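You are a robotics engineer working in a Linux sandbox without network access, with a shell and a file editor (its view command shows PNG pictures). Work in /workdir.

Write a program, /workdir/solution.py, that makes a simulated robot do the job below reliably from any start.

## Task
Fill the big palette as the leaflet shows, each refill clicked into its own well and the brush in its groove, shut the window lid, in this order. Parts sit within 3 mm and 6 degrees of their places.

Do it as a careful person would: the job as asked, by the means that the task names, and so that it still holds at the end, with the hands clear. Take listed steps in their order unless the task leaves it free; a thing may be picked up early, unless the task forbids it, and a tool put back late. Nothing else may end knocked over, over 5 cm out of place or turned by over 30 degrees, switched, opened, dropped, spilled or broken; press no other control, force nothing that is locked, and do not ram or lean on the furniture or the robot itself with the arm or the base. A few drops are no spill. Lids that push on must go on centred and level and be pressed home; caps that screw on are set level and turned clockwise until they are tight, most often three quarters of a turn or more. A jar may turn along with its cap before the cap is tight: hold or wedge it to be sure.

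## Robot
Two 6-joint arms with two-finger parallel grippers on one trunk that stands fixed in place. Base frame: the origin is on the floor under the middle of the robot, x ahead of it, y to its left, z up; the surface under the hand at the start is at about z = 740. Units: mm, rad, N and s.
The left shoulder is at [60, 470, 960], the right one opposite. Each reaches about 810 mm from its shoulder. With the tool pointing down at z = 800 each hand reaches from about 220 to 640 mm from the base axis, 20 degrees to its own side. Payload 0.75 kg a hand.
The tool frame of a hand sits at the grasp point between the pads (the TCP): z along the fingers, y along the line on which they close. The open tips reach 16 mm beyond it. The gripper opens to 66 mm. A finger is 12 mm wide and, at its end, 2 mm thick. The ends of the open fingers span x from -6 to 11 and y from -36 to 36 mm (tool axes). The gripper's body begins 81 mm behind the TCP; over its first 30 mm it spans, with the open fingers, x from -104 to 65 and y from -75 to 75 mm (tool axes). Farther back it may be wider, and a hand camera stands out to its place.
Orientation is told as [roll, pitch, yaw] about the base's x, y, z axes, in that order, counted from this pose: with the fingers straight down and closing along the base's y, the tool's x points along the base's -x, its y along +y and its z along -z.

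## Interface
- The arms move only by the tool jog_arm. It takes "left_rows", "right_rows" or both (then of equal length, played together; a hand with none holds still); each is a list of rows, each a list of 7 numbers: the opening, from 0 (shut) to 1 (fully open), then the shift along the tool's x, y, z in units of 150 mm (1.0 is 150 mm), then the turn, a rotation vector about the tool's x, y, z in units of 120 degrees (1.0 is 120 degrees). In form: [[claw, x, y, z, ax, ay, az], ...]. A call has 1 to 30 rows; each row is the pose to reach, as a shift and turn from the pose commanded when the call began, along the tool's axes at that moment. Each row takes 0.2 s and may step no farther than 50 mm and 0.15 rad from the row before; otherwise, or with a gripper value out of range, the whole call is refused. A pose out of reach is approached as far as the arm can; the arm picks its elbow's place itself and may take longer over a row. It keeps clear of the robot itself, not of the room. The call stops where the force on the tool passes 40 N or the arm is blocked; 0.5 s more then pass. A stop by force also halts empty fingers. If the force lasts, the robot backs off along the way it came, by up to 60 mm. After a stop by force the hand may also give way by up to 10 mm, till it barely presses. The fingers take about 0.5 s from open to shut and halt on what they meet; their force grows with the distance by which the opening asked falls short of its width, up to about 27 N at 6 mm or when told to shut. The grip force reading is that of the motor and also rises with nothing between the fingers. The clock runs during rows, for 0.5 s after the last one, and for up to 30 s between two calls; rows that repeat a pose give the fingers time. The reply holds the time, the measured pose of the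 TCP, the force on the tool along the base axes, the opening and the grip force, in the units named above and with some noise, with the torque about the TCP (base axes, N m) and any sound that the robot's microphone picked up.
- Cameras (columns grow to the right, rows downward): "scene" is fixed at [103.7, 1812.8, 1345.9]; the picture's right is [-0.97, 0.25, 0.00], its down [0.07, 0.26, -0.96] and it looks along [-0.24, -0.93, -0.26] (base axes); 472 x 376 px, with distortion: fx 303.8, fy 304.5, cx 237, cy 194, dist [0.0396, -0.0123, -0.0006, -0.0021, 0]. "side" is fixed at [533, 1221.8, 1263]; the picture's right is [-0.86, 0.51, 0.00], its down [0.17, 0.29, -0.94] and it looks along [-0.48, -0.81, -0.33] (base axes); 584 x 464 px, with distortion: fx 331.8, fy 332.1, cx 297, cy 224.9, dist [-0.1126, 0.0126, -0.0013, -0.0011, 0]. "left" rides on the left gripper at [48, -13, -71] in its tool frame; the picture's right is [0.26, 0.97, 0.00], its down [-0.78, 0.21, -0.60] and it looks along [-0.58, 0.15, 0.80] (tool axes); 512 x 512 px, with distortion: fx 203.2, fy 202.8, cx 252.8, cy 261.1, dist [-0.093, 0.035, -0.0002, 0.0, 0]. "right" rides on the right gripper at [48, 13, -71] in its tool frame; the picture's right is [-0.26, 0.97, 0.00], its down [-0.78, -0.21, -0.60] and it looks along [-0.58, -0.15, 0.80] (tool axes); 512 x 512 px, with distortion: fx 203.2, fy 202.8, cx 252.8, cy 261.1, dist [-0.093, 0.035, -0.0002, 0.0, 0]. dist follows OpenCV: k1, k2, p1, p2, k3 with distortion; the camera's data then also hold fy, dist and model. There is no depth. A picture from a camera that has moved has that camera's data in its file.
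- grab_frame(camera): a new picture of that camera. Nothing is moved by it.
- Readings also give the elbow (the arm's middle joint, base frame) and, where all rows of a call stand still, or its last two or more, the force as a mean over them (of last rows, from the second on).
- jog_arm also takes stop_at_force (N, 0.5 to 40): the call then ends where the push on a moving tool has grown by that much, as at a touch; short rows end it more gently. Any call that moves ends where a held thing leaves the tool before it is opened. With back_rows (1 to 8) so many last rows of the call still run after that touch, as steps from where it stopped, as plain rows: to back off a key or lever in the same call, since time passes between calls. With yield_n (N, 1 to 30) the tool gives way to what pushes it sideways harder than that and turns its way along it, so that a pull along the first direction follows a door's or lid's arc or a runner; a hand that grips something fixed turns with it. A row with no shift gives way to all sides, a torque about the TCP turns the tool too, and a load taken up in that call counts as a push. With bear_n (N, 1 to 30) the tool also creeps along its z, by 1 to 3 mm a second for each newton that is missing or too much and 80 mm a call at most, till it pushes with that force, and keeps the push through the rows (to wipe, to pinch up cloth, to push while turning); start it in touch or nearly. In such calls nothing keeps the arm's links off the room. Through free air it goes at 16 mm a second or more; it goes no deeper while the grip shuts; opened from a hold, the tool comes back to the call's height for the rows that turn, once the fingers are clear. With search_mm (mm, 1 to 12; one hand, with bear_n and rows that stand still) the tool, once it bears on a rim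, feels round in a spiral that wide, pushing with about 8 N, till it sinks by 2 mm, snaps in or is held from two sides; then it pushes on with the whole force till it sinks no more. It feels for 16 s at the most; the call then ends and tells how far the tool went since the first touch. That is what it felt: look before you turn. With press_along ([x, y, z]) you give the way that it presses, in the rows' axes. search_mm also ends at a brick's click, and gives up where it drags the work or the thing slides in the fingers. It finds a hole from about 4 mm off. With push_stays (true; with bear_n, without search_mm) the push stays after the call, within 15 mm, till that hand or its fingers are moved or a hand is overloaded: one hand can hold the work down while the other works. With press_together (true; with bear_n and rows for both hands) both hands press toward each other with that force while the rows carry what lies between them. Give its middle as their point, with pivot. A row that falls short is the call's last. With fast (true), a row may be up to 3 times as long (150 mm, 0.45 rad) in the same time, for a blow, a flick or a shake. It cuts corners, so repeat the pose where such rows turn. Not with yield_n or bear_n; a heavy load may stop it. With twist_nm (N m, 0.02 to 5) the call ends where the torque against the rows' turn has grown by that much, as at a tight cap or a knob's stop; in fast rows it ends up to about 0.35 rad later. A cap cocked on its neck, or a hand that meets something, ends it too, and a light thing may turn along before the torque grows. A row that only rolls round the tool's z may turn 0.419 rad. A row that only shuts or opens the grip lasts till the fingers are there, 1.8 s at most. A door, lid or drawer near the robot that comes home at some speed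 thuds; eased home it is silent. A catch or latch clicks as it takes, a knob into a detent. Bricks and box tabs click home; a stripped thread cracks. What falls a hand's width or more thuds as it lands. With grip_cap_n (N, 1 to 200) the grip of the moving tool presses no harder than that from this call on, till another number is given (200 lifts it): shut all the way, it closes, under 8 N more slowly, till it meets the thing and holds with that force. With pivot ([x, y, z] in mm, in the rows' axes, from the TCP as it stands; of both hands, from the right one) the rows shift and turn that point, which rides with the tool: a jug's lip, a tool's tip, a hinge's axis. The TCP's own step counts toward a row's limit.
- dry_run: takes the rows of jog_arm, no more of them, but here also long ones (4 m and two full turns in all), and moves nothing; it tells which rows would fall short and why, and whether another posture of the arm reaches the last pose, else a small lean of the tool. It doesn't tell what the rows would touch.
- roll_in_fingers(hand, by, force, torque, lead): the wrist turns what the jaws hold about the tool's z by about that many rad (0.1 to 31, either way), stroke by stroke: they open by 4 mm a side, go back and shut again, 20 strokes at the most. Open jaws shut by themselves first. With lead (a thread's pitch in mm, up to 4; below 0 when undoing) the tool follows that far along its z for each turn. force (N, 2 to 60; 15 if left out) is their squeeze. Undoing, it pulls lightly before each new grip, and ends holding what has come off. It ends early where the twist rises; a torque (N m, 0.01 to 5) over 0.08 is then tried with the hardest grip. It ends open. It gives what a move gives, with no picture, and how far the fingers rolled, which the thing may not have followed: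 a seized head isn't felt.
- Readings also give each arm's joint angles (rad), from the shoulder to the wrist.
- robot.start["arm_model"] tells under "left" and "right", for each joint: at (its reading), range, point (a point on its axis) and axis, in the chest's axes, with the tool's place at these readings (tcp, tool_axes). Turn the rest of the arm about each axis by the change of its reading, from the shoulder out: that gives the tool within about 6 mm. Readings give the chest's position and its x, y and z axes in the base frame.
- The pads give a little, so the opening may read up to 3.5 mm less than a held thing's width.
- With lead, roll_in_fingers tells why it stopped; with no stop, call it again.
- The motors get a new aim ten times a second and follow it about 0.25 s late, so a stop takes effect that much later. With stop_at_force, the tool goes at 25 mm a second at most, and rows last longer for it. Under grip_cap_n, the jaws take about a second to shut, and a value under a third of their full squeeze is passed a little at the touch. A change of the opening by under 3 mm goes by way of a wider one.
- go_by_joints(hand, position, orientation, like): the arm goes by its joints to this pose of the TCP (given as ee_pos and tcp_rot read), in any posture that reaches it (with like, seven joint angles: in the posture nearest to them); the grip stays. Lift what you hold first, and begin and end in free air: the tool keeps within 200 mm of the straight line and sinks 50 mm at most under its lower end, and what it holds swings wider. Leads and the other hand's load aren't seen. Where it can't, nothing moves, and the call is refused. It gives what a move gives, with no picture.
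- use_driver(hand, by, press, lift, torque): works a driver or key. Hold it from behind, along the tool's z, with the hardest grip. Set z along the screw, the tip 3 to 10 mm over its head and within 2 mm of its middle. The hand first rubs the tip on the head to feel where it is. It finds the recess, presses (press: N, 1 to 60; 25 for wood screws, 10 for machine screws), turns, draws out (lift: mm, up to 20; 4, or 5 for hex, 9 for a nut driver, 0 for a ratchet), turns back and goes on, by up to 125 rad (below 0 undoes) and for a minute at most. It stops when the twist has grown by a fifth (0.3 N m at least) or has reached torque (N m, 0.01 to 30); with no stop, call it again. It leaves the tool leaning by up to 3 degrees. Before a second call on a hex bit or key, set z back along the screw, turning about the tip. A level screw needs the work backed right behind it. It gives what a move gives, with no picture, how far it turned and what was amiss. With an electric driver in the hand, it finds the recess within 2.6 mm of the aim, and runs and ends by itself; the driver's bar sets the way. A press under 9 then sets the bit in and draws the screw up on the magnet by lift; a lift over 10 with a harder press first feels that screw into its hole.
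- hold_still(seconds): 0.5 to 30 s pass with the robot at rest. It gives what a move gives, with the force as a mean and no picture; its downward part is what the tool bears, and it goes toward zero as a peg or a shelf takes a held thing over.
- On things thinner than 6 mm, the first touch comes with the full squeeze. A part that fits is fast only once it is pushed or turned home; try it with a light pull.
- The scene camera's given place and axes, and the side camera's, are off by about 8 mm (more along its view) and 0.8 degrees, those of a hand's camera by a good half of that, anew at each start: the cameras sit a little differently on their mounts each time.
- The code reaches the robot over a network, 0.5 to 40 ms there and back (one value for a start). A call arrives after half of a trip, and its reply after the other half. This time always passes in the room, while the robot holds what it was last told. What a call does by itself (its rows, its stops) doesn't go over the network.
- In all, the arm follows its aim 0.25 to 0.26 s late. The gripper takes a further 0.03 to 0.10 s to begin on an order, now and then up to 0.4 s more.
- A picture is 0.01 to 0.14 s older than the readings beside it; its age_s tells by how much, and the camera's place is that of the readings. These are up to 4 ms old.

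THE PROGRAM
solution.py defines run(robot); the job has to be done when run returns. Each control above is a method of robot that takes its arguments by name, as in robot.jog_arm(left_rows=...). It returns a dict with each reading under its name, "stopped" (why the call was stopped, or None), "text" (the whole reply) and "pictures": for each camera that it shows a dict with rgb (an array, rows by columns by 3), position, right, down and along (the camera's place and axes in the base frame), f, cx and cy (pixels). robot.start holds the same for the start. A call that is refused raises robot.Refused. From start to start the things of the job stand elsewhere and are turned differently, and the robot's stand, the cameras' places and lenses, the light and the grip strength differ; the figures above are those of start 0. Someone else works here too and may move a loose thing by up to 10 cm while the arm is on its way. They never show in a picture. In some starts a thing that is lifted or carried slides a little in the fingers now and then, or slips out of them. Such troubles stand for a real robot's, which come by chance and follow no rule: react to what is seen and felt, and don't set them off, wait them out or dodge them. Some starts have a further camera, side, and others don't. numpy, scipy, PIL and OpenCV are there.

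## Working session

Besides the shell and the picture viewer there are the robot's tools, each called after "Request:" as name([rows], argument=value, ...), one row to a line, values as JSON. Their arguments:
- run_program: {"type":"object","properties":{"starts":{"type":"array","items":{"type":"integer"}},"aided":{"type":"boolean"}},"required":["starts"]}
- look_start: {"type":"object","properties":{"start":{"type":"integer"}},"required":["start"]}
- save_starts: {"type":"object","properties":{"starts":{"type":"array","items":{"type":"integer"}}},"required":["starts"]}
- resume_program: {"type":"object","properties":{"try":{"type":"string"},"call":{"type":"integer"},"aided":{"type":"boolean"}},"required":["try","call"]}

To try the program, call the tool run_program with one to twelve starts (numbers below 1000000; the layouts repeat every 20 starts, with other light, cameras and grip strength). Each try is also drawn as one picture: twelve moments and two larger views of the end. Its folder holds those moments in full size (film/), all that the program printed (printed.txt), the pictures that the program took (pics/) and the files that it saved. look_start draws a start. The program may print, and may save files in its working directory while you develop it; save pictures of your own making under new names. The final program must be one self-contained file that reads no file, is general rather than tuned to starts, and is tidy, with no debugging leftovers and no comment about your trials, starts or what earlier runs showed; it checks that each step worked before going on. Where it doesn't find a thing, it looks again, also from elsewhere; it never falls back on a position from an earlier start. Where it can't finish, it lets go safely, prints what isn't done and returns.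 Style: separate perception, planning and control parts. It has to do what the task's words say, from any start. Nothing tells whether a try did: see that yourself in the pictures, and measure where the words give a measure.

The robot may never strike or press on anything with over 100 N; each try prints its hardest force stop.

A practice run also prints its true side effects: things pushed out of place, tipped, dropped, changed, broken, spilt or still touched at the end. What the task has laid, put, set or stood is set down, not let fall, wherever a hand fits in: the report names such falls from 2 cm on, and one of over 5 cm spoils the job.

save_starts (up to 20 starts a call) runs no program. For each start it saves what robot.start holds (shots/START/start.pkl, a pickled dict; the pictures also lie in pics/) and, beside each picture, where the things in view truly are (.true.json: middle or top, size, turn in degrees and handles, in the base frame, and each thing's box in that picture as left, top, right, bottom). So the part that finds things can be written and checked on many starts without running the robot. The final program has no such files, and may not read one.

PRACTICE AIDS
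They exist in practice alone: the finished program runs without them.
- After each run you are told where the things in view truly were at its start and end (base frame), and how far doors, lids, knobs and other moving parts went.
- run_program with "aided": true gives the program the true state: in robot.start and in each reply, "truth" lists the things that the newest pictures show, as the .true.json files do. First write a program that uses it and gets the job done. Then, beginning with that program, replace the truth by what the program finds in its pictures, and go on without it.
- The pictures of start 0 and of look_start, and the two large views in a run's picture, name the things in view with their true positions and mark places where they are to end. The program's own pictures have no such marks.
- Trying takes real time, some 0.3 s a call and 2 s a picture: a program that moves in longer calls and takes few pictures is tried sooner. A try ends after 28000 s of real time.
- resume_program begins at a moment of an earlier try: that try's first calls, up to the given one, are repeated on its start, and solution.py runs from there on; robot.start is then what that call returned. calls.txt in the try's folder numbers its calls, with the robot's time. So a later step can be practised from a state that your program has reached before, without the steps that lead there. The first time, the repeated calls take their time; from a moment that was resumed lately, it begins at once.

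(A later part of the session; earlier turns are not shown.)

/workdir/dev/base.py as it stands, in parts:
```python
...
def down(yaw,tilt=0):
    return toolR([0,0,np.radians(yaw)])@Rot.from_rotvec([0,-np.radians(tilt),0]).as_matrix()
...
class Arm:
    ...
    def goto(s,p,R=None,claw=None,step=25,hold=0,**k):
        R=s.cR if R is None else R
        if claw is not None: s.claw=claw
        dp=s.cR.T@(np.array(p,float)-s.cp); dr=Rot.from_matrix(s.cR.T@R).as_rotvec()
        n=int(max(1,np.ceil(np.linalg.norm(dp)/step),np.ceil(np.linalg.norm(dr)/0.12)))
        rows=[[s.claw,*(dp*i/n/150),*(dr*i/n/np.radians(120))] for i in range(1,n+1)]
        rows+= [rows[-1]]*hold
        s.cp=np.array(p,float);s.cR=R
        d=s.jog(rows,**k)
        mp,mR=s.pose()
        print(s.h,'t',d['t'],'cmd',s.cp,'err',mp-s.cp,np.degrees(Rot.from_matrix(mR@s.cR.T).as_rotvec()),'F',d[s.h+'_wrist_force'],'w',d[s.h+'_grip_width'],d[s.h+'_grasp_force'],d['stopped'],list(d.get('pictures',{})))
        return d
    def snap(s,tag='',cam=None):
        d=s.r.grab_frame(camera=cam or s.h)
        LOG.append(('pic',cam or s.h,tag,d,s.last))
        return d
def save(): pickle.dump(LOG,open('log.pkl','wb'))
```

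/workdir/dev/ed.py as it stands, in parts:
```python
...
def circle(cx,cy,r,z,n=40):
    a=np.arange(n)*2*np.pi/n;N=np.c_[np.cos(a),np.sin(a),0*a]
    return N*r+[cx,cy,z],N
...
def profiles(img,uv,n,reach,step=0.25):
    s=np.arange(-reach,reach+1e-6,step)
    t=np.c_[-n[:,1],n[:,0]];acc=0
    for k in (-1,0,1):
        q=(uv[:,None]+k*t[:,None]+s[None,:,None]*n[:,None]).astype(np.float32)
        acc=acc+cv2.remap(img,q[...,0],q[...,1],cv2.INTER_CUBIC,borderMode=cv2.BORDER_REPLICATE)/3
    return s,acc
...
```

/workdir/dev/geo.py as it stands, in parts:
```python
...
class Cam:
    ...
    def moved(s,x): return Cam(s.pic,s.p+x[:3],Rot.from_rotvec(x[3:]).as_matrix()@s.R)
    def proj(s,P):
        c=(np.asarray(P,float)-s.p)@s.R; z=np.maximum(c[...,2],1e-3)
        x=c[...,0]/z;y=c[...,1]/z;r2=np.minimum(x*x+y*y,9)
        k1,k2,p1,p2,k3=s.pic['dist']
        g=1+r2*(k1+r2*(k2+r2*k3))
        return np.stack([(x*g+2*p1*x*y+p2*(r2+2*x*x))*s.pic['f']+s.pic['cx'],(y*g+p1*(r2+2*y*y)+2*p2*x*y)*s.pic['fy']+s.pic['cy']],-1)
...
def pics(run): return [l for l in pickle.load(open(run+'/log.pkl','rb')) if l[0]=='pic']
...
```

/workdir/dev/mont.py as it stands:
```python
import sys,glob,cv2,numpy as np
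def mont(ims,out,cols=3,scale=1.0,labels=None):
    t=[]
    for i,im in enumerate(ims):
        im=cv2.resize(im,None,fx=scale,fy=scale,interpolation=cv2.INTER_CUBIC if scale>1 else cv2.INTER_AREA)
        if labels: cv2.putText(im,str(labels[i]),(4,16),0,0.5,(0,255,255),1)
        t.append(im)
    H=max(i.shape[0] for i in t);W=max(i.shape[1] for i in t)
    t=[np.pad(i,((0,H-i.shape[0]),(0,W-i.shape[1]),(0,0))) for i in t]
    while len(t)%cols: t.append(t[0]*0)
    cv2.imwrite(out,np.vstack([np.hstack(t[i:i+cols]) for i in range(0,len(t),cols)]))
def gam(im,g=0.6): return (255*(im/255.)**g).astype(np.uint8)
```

```bash
mkdir -p /workdir/src; cd /workdir; cat > src/10_geometry.py <<'EOF'
import math
from dataclasses import dataclass, field

import cv2
import numpy as np
from scipy.ndimage import gaussian_filter1d
from scipy.optimize import linear_sum_assignment
from scipy.spatial import ConvexHull
from scipy.spatial.transform import Rotation

DEG = math.pi / 180
UP = np.array([0.0, 0.0, 1.0])


# ======================================================================================
# Geometry. Poses are 4 x 4 matrices, lengths are mm and angles rad.
# ======================================================================================

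def turn(vector):
    """The rotation matrix of a rotation vector."""
    return cv2.Rodrigues(np.asarray(vector, float))[0]


def turn_vector(matrix):
    return Rotation.from_matrix(matrix).as_rotvec()


def pose(place=(0, 0, 0), axes=np.eye(3)):
    result = np.eye(4)
    result[:3, :3], result[:3, 3] = axes, place
    return result


def level_pose(x, y, z, yaw=0.0):
    return pose((x, y, z), turn(UP * yaw))


def inverse(a):
    return pose(-a[:3, :3].T @ a[:3, 3], a[:3, :3].T)


def carry(a, points):
    return np.asarray(points, float) @ a[:3, :3].T + a[:3, 3]


def nudged(a, step):
    """The pose shifted and turned about its own origin, along the outer frame's axes."""
    return pose(a[:3, 3] + step[:3], turn(step[3:]) @ a[:3, :3])


def raised(a, height):
    return pose(a[:3, 3] + UP * height, a[:3, :3])


def step_between(a, b):
    """The step that nudges pose a to pose b."""
    return np.r_[b[:3, 3] - a[:3, 3], turn_vector(b[:3, :3] @ a[:3, :3].T)]


def yaw_of(a):
    return math.atan2(a[1, 0], a[0, 0])


def tilt_of(a):
    return math.acos(np.clip(a[2, 2], -1, 1))


def wrapped(angle, period=2 * math.pi):
    return (angle + period / 2) % period - period / 2


def orthonormal(columns):
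    u, _, vt = np.linalg.svd(np.asarray(columns, float).T)
    return u @ vt


def spread(mm, degrees):
    """The covariance of a step with these standard deviations."""
    return np.diag(np.r_[np.broadcast_to(mm, 3), np.broadcast_to(degrees, 3) * DEG] ** 2)


class Solid:
    """A convex body, used to tell what it hides from a camera."""

    def __init__(self, corners, margin=0.0):
        self.planes = np.unique(ConvexHull(corners).equations.round(6), axis=0)
        self.planes[:, 3] -= margin

    def hides(self, place, eye, points):
        back = inverse(place)
        eye, points = carry(back, eye), carry(back, points)
        start = self.planes[:, :3] @ eye + self.planes[:, 3]
        rate = (points - eye) @ self.planes[:, :3].T
        crossing = -start / np.where(np.abs(rate) < 1e-9, 1e-9, rate)
        enter = np.where(rate < 0, crossing, 0).max(axis=1, initial=0)
        leave = np.where(rate >= 0, crossing, 1).min(axis=1, initial=1)
        return enter < leave


def outline(half_x, half_y, is_round, spacing, corner=2.0):
    """Points round a circle or rectangle in the plane z = 0, and their outward normals."""
    if is_round:
        angles = np.linspace(0, 2 * math.pi, int(2 * math.pi * half_x / spacing), endpoint=False)
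        normals = np.c_[np.cos(angles), np.sin(angles), 0 * angles]
        return normals * half_x, normals
    points, normals = [], []
    for normal, away, half in (((1, 0, 0), half_x, half_y), ((-1, 0, 0), half_x, half_y),
                               ((0, 1, 0), half_y, half_x), ((0, -1, 0), half_y, half_x)):
        along = np.linspace(corner - half, half - corner, max(3, int(2 * half / spacing)))
        points.append(np.multiply(normal, away) + np.outer(along, np.cross(UP, normal)))
        normals.append(np.tile(normal, (len(along), 1)))
    return np.vstack(points), np.vstack(normals).astype(float)
EOF
cat > dev/fing.py <<'EOF'
import sys;sys.path.insert(0,'dev')
exec(open('src/10_geometry.py').read())
from mont import *
from ed import *
# data: (camera id, hand, width, rgb, pic)
D=[]
for s in range(20):
    d=pickle.load(open(f'shots/{s}/start.pkl','rb'))
    for h in('left','right'): D.append(((s,h),66.0,d['pictures'][h]))
L=pics('runs/003_start0')
for i,w in((10,66.),(12,66),(13,66),(14,49.8),(15,25.7),(16,12.1)): D.append(((0,'right'),w,L[i][3]['pictures']['right']))
ids=sorted({d[0] for d in D})
def nominal(h,pic):
    s=1 if h=='right' else -1
    al=np.array([-0.5765,-0.1525*s,0.8025]);ri=np.array([-0.256*s,0.9667,0])
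    return Cam(pic,np.array([48.2,12.8*s,-70.8]),orthonormal([ri,np.cross(al,ri),al]))
# finger: A,B tips, far edge end, outer edge start/end
F0=np.array([[7.5,.5,16],[-2.3,.5,16],[-18,5.5,-40],[7.5,1.2,16],[14,10,-10]])
def samples(F,w):
    P=[];T=[];S=[]
    for s in(-1,1):
        G=F.copy();G[:,1]=s*(G[:,1]+w/2)
        for a,b,lo,hi,n in((0,1,.15,.85,8),(1,2,.03,.95,30),(3,4,.08,.95,20)):
            u=np.linspace(lo,hi,n)[:,None];P.append(G[a]+(G[b]-G[a])*u);T.append(np.tile((G[b]-G[a])/np.linalg.norm(G[b]-G[a])*(1 if a<3 else -1)*s,(n,1)))
    return np.vstack(P),np.vstack(T)
def meas(c,pic,F,w,reach):
    P,T=samples(F,w);uv=c.proj(P);t=c.proj(P+.1*T)-uv;n=np.c_[-t[:,1],t[:,0]];n/=np.linalg.norm(n,axis=1)[:,None]
    g=cv2.cvtColor(pic['rgb'],cv2.COLOR_RGB2GRAY).astype(np.float32)
    s,pr=profiles(g,uv,n,reach+5,.2);d=gaussian_filter1d(pr,4,axis=1,order=1)*5
    ins=np.roll(pr,12,axis=1);d=d*(ins<50);d[:,np.abs(s)>reach]=0
    j=d.argmax(1);ok=(d.max(1)>12)&(np.abs(s[j])<reach-.3)
    return np.flatnonzero(ok),(uv+n*s[j][:,None])[ok],n[ok]
X={i:np.zeros(6) for i in ids};F=F0.copy()
sig=np.array([4,4,4,.008,.008,.008])
def fit1(i,reach):
    obs=[(w,pic,meas(nominal(i[1],pic).moved(X[i]),pic,F,w,reach)) for k,w,pic in D if k==i]
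    def f(x): return np.concatenate([((nominal(i[1],pic).moved(x).proj(samples(F,w)[0][j])-q)*n).sum(1) for w,pic,(j,q,n) in obs]+[x/sig])
    r=least_squares(f,X[i],loss='soft_l1',f_scale=max(.5,reach/5),x_scale=sig);X[i]=r.x;return obs,r
for it,sch in enumerate([(25,15,8,5),(8,5,3),(4,2),(3,2),(2,),(2,),(2,)]):
    O={}
    for i in ids:
        for reach in sch: O[i],r=fit1(i,reach)
    def f(x):
        G=F+x[:15].reshape(5,3);r=[]
        for k,i in enumerate(ids):
            xi=x[15+6*k:21+6*k]
            r+=[((nominal(i[1],pic).moved(xi).proj(samples(G,w)[0][j])-q)*n).sum(1) for w,pic,(j,q,n) in O[i]]+[xi/sig]
        return np.concatenate(r+[(G-F0).ravel()*np.array([.1,.1,.1,.1,.1,.1,.01,.01,10,.1,.1,10,.01,.01,10])])
    x=np.r_[np.zeros(15),np.concatenate([X[i] for i in ids])]
    r0=f(x);J=np.zeros((len(r0),len(x)))
    for k in range(15): e=np.zeros(len(x));e[k]=1e-4;J[:,k]=(f(x+e)-r0)/1e-4
    own=np.concatenate([np.full(sum(len(o[2][0]) for o in O[i])+6,k) for k,i in enumerate(ids)]+[np.full(15,-1)])
    for a in range(6):
        e=np.zeros(len(x));e[15+a::6]=1e-5;col=(f(x+e)-r0)/1e-5
        for k in range(len(ids)): J[own==k,15+6*k+a]=col[own==k]
    w=1/(1+(r0/1.)**2)**.5
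    x=x-np.linalg.lstsq(J*w[:,None],r0*w,rcond=None)[0]
    F=F+x[:15].reshape(5,3)
    for k,i in enumerate(ids):X[i]=x[15+6*k:21+6*k]
    print(F.tolist() if 0 else F.ravel(),np.median(np.abs(f(x))))
A=np.array([X[i] for i in ids]);A[:,3:]/=DEG;print(A.mean(0),A.std(0),np.abs(A).max(0));print(A[:8])
print([sum(len(o[2][0]) for o in O[i]) for i in ids])
out=[]
for k in (26,27,24,1,43,44):
    i,w,pic=D[k];c=nominal(i[1],pic).moved(X[i]);im=cv2.resize(gam(pic['rgb'][170:430,70:450,::-1].copy()),None,fx=2,fy=2,interpolation=cv2.INTER_CUBIC)
    for u in c.proj(samples(F,w)[0])-[70,170]: cv2.circle(im,tuple(((u*2+.5)*16).astype(int)),14,(0,0,255),-1,cv2.LINE_AA,4)
    out.append(im)
mont(out,'v/a.png',3)
EOF
time python3 dev/fing.py
```

```text
[  7.3    0.19  17.1    0.17   0.07  16.76 -20.1    5.7  -40.    10.05   2.1   16.    15.55  12.47 -10.  ] 1.4412377693668477
[  7.7    0.12  17.42  -0.41  -0.03  17.06 -21.11   5.73 -40.     9.49   2.53  16.    14.85  13.5  -10.  ] 0.8780573703820307
[  7.67   0.12  17.72  -0.69  -0.04  17.39 -21.54   5.76 -40.     9.25   2.77  16.    14.58  13.82 -10.  ] 0.3883053450439188
[  7.7    0.1   17.83  -0.82  -0.03  17.55 -21.71   5.77 -40.     9.16   2.84  16.    14.48  13.88 -10.  ] 0.17002477504202596
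[  7.39   0.11  17.93  -0.86  -0.04  17.6  -21.79   5.78 -40.     9.14   2.82  16.    14.44  13.93 -10.  ] 0.08171900030974491
[  7.53   0.1   17.91  -0.88  -0.03  17.63 -21.82   5.79 -40.     9.12   2.85  16.    14.43  13.94 -10.  ] 0.03486160949977635
[  7.37   0.11  17.99  -0.89  -0.04  17.62 -21.84   5.79 -40.     9.13   2.81  16.    14.41  13.96 -10.  ] 0.024453613797088953
[ 0.21  0.07  1.05 -0.09 -0.01 -0.04] [3.09 2.57 4.71 0.29 0.21 0.28] [ 8.33  5.3  15.26  0.83  0.61  0.63]
[[ 2.43  0.58  1.13 -0.36 -0.01 -0.23]
 [-1.86  1.25  0.02  0.67  0.18  0.28]
 [ 4.96 -3.85 -1.66 -0.44 -0.02 -0.02]
 [-0.23 -0.8  -2.97  0.27  0.18 -0.34]
 [ 1.03 -0.04 -2.01 -0.07 -0.19 -0.4 ]
 [-4.61  3.72  5.65  0.4   0.18  0.06]
 [-3.26  0.02  6.68 -0.32  0.37 -0.21]
 [-0.95 -3.01  1.28 -0.25 -0.23  0.17]]
[115, 739, 113, 112, 112, 112, 111, 109, 113, 105, 115, 114, 115, 107, 83, 115, 114, 112, 112, 110, 112, 114, 114, 113, 114, 112, 112, 110, 111, 113, 115, 114, 115, 113, 103, 112, 115, 114, 99, 114]
real	0m22.956s
user	0m23.657s
sys	0m0.670s
```

View /workdir/v/a.png

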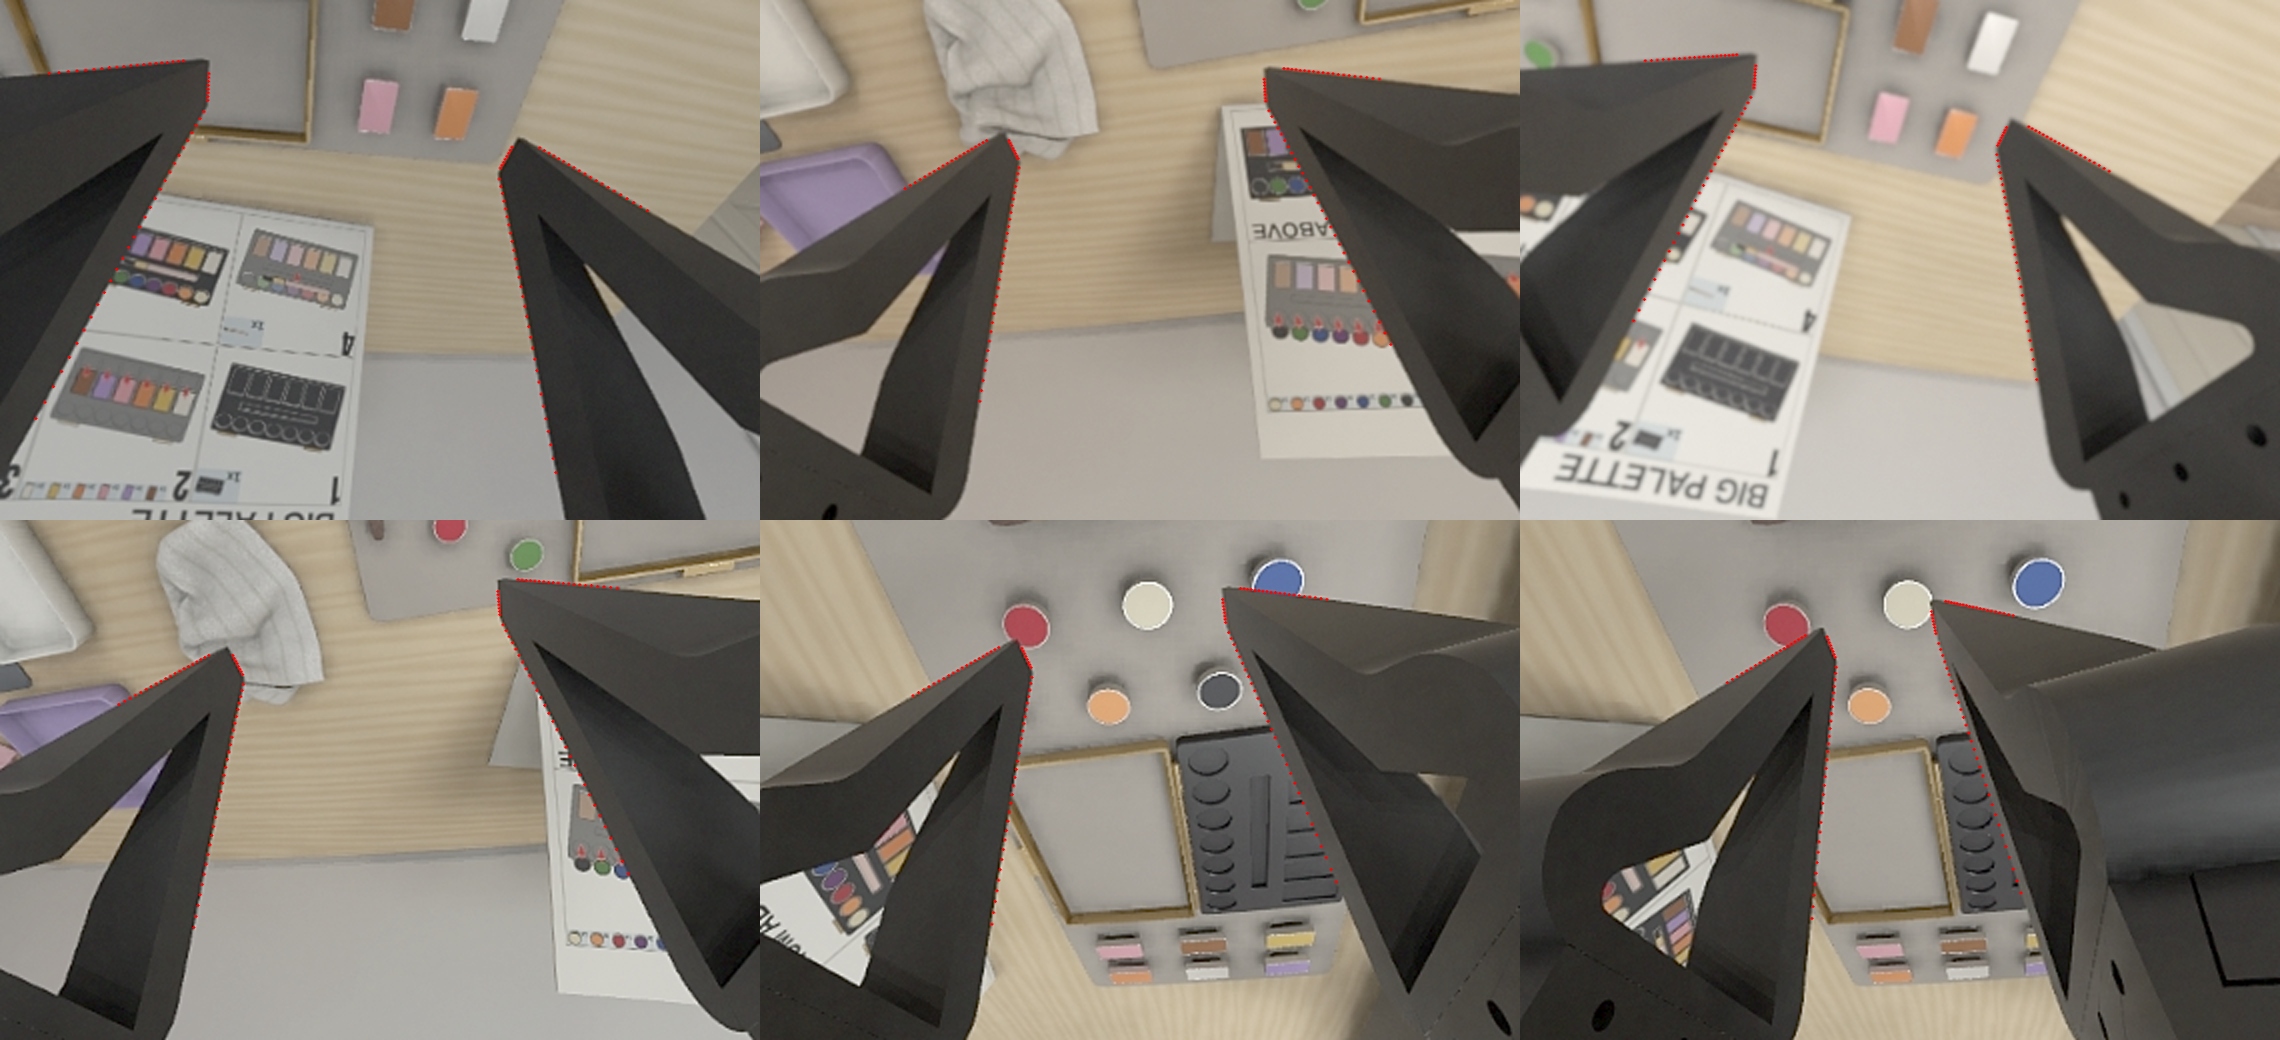

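```bash
cd /workdir; cat > dev/e3.py <<'EOF'
def run(robot):
    R=Arm(robot,'right');L=Arm(robot,'left')
    P=np.array([t['centre'] for t in robot.start['truth'] if 'palette' in t['name']][0])+[-2,0,2]
    pickle.dump((robot.start,P),open('start.pkl','wb'))
    rng=np.random.default_rng(0)
    def tour(A,s):
        sh=np.array([60,470*-s])
        A.goto(P+[0,-60*s,150],down(0));A.snap('a')
        A.goto(P+[0,-60*s,120],down(45*s));A.snap('a')
        pts=[(-36,-87),(-36,-17),(46,-90),(46,0),(-36,50),(46,60),(-36,-87),(-30,-165),(70,-165),(160,-165),(160,-230),(70,-230),(-10,-230),(46,-60),(46,30),(-36,17)]
        for x,y in pts:
            p=P+[x,y*s,0];d=p[:2]-sh
            need=abs(d[1])-np.sqrt(max(570**2-d[0]**2,0));tilt=np.degrees(np.arcsin(np.clip(need/200,0,1)))+rng.uniform(0,8)
            if tilt>38: continue
            A.goto(p+[0,0,65],down(90*s,tilt));A.snap('hi')
            A.goto(p+[0,0,40],down(90*s,tilt));A.snap('lo')
            A.goto(p+[0,0,65])
        A.goto(P+[0,-250*s,200],down(90*s))
    L.goto([300,250,950],down(-90))
    tour(R,1);tour(L,-1)
    save()
EOF
cat dev/base.py dev/e3.py | sed 's/^        print(s.h/        0 and print(s.h/' > solution.py
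```

```text
(no output)
```

Request:
run_program(starts=[0,13,17,7], aided=true)

```text
start 0: the program ran to its end; ended at 119 s after 171 calls; force stops 0; side effects: none; picture: runs/005_start0/film.png
truly, at the start (base frame, mm): pink eye brush middle [375.0, -330.0, 761.0], turned 0.0 degrees; pearl highlighter refill middle [375.0, 172.0, 759.0], turned -90.0 degrees; gold highlighter refill middle [285.0, 105.0, 759.0], turned -90.0 degrees; copper highlighter refill middle [465.0, 172.0, 759.0], turned -90.0 degrees; rose highlighter refill middle [465.0, 105.0, 759.0], turned -90.0 degrees; lilac highlighter refill middle [285.0, 172.0, 759.0], turned -90.0 degrees; bronze highlighter refill middle [375.0, 105.0, 759.0], turned -90.0 degrees; ivory eyeshadow refill middle [375.0, -272.0, 759.0], turned 90.0 degrees; peach eyeshadow refill middle [409.0, -212.0, 759.0], turned 90.0 degrees; cherry eyeshadow refill middle [443.0, -272.0, 759.0], turned 90.0 degrees; plum eyeshadow refill middle [273.0, -212.0, 759.0], turned 90.0 degrees; navy eyeshadow refill middle [307.0, -272.0, 759.0], turned 90.0 degrees; moss eyeshadow refill middle [477.0, -212.0, 759.0], turned 90.0 degrees; charcoal eyeshadow refill middle [341.0, -212.0, 759.0], turned 90.0 degrees; window lid middle [445.0, -60.0, 750.0], turned to 180.0 degrees (shut 0.0, open 180.0); big refill palette middle [307.0, -60.0, 754.0], turned -90.0 degrees
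truly, at the end (base frame, mm): pink eye brush middle [375.0, -330.0, 761.0], turned 0.0 degrees; pearl highlighter refill middle [375.0, 172.0, 759.0], turned -90.0 degrees; gold highlighter refill middle [285.0, 105.0, 759.0], turned -90.0 degrees; copper highlighter refill middle [465.0, 172.0, 759.0], turned -90.0 degrees; rose highlighter refill middle [465.0, 105.0, 759.0], turned -90.0 degrees; lilac highlighter refill middle [285.0, 172.0, 759.0], turned -90.0 degrees; bronze highlighter refill middle [375.0, 105.0, 759.0], turned -90.0 degrees; ivory eyeshadow refill middle [375.0, -272.0, 759.0], turned 90.0 degrees; peach eyeshadow refill middle [409.0, -212.0, 759.0], turned 90.0 degrees; cherry eyeshadow refill middle [443.0, -272.0, 759.0], turned 90.0 degrees; plum eyeshadow refill middle [273.0, -212.0, 759.0], turned 90.0 degrees; navy eyeshadow refill middle [307.0, -272.0, 759.0], turned 90.0 degrees; moss eyeshadow refill middle [477.0, -212.0, 759.0], turned 90.0 degrees; charcoal eyeshadow refill middle [341.0, -212.0, 759.0], turned 90.0 degrees; window lid middle [445.0, -60.0, 750.0], turned to 180.0 degrees (shut 0.0, open 180.0); big refill palette middle [307.0, -60.0, 754.0], turned -90.0 degrees
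truly, parts that move: window lid turns from 0 (shut) to 180 (open) degrees: 180 at the start, 180 to 180 on the way, 180 at the end

start 13: the program ran to its end; ended at 120 s after 171 calls; force stops 0; side effects: none; picture: runs/005_start13/film.png
truly, at the start (base frame, mm): pink eye brush middle [375.0, -330.0, 761.0], turned 0.0 degrees; pearl highlighter refill middle [375.0, 172.0, 759.0], turned -90.0 degrees; gold highlighter refill middle [285.0, 105.0, 759.0], turned -90.0 degrees; copper highlighter refill middle [465.0, 172.0, 759.0], turned -90.0 degrees; rose highlighter refill middle [465.0, 105.0, 759.0], turned -90.0 degrees; lilac highlighter refill middle [285.0, 172.0, 759.0], turned -90.0 degrees; bronze highlighter refill middle [375.0, 105.0, 759.0], turned -90.0 degrees; ivory eyeshadow refill middle [375.0, -272.0, 759.0], turned 90.0 degrees; peach eyeshadow refill middle [409.0, -212.0, 759.0], turned 90.0 degrees; cherry eyeshadow refill middle [443.0, -272.0, 759.0], turned 90.0 degrees; navy eyeshadow refill middle [307.0, -272.0, 759.0], turned 90.0 degrees; moss eyeshadow refill middle [477.0, -212.0, 759.0], turned 90.0 degrees; charcoal eyeshadow refill middle [341.0, -212.0, 759.0], turned 90.0 degrees; window lid middle [445.0, -60.0, 750.0], turned to 180.0 degrees (shut 0.0, open 180.0); big refill palette middle [307.0, -60.0, 754.0], turned -90.0 degrees; beige work board middle [375.0, -60.0, 750.0], turned -90.0 degrees
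truly, at the end (base frame, mm): pink eye brush middle [375.0, -330.0, 761.0], turned 0.0 degrees; pearl highlighter refill middle [375.0, 172.0, 759.0], turned -90.0 degrees; gold highlighter refill middle [285.0, 105.0, 759.0], turned -90.0 degrees; copper highlighter refill middle [465.0, 172.0, 759.0], turned -90.0 degrees; rose highlighter refill middle [465.0, 105.0, 759.0], turned -90.0 degrees; lilac highlighter refill middle [285.0, 172.0, 759.0], turned -90.0 degrees; bronze highlighter refill middle [375.0, 105.0, 759.0], turned -90.0 degrees; ivory eyeshadow refill middle [375.0, -272.0, 759.0], turned 90.0 degrees; peach eyeshadow refill middle [409.0, -212.0, 759.0], turned 90.0 degrees; cherry eyeshadow refill middle [443.0, -272.0, 759.0], turned 90.0 degrees; plum eyeshadow refill middle [273.0, -212.0, 759.0], turned 90.0 degrees; navy eyeshadow refill middle [307.0, -272.0, 759.0], turned 90.0 degrees; moss eyeshadow refill middle [477.0, -212.0, 759.0], turned 90.0 degrees; charcoal eyeshadow refill middle [341.0, -212.0, 759.0], turned 90.0 degrees; window lid middle [445.0, -60.0, 750.0], turned to 180.0 degrees (shut 0.0, open 180.0); big refill palette middle [307.0, -60.0, 754.0], turned -90.0 degrees
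truly, parts that move: window lid turns from 0 (shut) to 180 (open) degrees: 180 at the start, 180 to 180 on the way, 180 at the end

start 17: the program ran to its end; ended at 98 s after 141 calls; force stops 0; side effects: none; picture: runs/005_start17/film.png
truly, at the start (base frame, mm): pink eye brush middle [475.0, -380.0, 761.0], turned 0.0 degrees; pearl highlighter refill middle [475.0, 122.0, 759.0], turned -90.0 degrees; gold highlighter refill middle [385.0, 55.0, 759.0], turned -90.0 degrees; copper highlighter refill middle [565.0, 122.0, 759.0], turned -90.0 degrees; rose highlighter refill middle [565.0, 55.0, 759.0], turned -90.0 degrees; lilac highlighter refill middle [385.0, 122.0, 759.0], turned -90.0 degrees; bronze highlighter refill middle [475.0, 55.0, 759.0], turned -90.0 degrees; ivory eyeshadow refill middle [475.0, -322.0, 759.0], turned 90.0 degrees; peach eyeshadow refill middle [509.0, -262.0, 759.0], turned 90.0 degrees; cherry eyeshadow refill middle [543.0, -322.0, 759.0], turned 90.0 degrees; plum eyeshadow refill middle [373.0, -262.0, 759.0], turned 90.0 degrees; navy eyeshadow refill middle [407.0, -322.0, 759.0], turned 90.0 degrees; moss eyeshadow refill middle [577.0, -262.0, 759.0], turned 90.0 degrees; charcoal eyeshadow refill middle [441.0, -262.0, 759.0], turned 90.0 degrees; window lid middle [545.0, -110.0, 750.0], turned to 180.0 degrees (shut 0.0, open 180.0); big refill palette middle [407.0, -110.0, 754.0], turned -90.0 degrees
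truly, at the end (base frame, mm): pink eye brush middle [475.0, -380.0, 761.0], turned 0.0 degrees; pearl highlighter refill middle [475.0, 122.0, 759.0], turned -90.0 degrees; gold highlighter refill middle [385.0, 55.0, 759.0], turned -90.0 degrees; copper highlighter refill middle [565.0, 122.0, 759.0], turned -90.0 degrees; rose highlighter refill middle [565.0, 55.0, 759.0], turned -90.0 degrees; lilac highlighter refill middle [385.0, 122.0, 759.0], turned -90.0 degrees; bronze highlighter refill middle [475.0, 55.0, 759.0], turned -90.0 degrees; ivory eyeshadow refill middle [475.0, -322.0, 759.0], turned 90.0 degrees; peach eyeshadow refill middle [509.0, -262.0, 759.0], turned 90.0 degrees; cherry eyeshadow refill middle [543.0, -322.0, 759.0], turned 90.0 degrees; plum eyeshadow refill middle [373.0, -262.0, 759.0], turned 90.0 degrees; navy eyeshadow refill middle [407.0, -322.0, 759.0], turned 90.0 degrees; moss eyeshadow refill middle [577.0, -262.0, 759.0], turned 90.0 degrees; charcoal eyeshadow refill middle [441.0, -262.0, 759.0], turned 90.0 degrees; window lid middle [545.0, -110.0, 750.0], turned to 180.0 degrees (shut 0.0, open 180.0); big refill palette middle [407.0, -110.0, 754.0], turned -90.0 degrees
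truly, parts that move: window lid turns from 0 (shut) to 180 (open) degrees: 180 at the start, 180 to 180 on the way, 180 at the end

start 7: the program ran to its end; ended at 98 s after 136 calls; force stops 0; side effects: none; picture: runs/005_start7/film.png
truly, at the start (base frame, mm): pink eye brush middle [425.0, -430.0, 761.0], turned 0.0 degrees; pearl highlighter refill middle [425.0, 72.0, 759.0], turned -90.0 degrees; gold highlighter refill middle [335.0, 5.0, 759.0], turned -90.0 degrees; copper highlighter refill middle [515.0, 72.0, 759.0], turned -90.0 degrees; rose highlighter refill middle [515.0, 5.0, 759.0], turned -90.0 degrees; lilac highlighter refill middle [335.0, 72.0, 759.0], turned -90.0 degrees; bronze highlighter refill middle [425.0, 5.0, 759.0], turned -90.0 degrees; ivory eyeshadow refill middle [425.0, -372.0, 759.0], turned 90.0 degrees; peach eyeshadow refill middle [459.0, -312.0, 759.0], turned 90.0 degrees; cherry eyeshadow refill middle [493.0, -372.0, 759.0], turned 90.0 degrees; plum eyeshadow refill middle [323.0, -312.0, 759.0], turned 90.0 degrees; navy eyeshadow refill middle [357.0, -372.0, 759.0], turned 90.0 degrees; moss eyeshadow refill middle [527.0, -312.0, 759.0], turned 90.0 degrees; charcoal eyeshadow refill middle [391.0, -312.0, 759.0], turned 90.0 degrees; window lid middle [495.0, -160.0, 750.0], turned to 180.0 degrees (shut 0.0, open 180.0); big refill palette middle [357.0, -160.0, 754.0], turned -90.0 degrees
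truly, at the end (base frame, mm): pink eye brush middle [425.0, -430.0, 761.0], turned 0.0 degrees; pearl highlighter refill middle [425.0, 72.0, 759.0], turned -90.0 degrees; gold highlighter refill middle [335.0, 5.0, 759.0], turned -90.0 degrees; copper highlighter refill middle [515.0, 72.0, 759.0], turned -90.0 degrees; rose highlighter refill middle [515.0, 5.0, 759.0], turned -90.0 degrees; lilac highlighter refill middle [335.0, 72.0, 759.0], turned -90.0 degrees; bronze highlighter refill middle [425.0, 5.0, 759.0], turned -90.0 degrees; ivory eyeshadow refill middle [425.0, -372.0, 759.0], turned 90.0 degrees; peach eyeshadow refill middle [459.0, -312.0, 759.0], turned 90.0 degrees; cherry eyeshadow refill middle [493.0, -372.0, 759.0], turned 90.0 degrees; plum eyeshadow refill middle [323.0, -312.0, 759.0], turned 90.0 degrees; navy eyeshadow refill middle [357.0, -372.0, 759.0], turned 90.0 degrees; moss eyeshadow refill middle [527.0, -312.0, 759.0], turned 90.0 degrees; charcoal eyeshadow refill middle [391.0, -312.0, 759.0], turned 90.0 degrees; window lid middle [495.0, -160.0, 750.0], turned to 180.0 degrees (shut 0.0, open 180.0); big refill palette middle [357.0, -160.0, 754.0], turned -90.0 degrees
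truly, parts that move: window lid turns from 0 (shut) to 180 (open) degrees: 180 at the start, 180 to 180 on the way, 180 at the end
```

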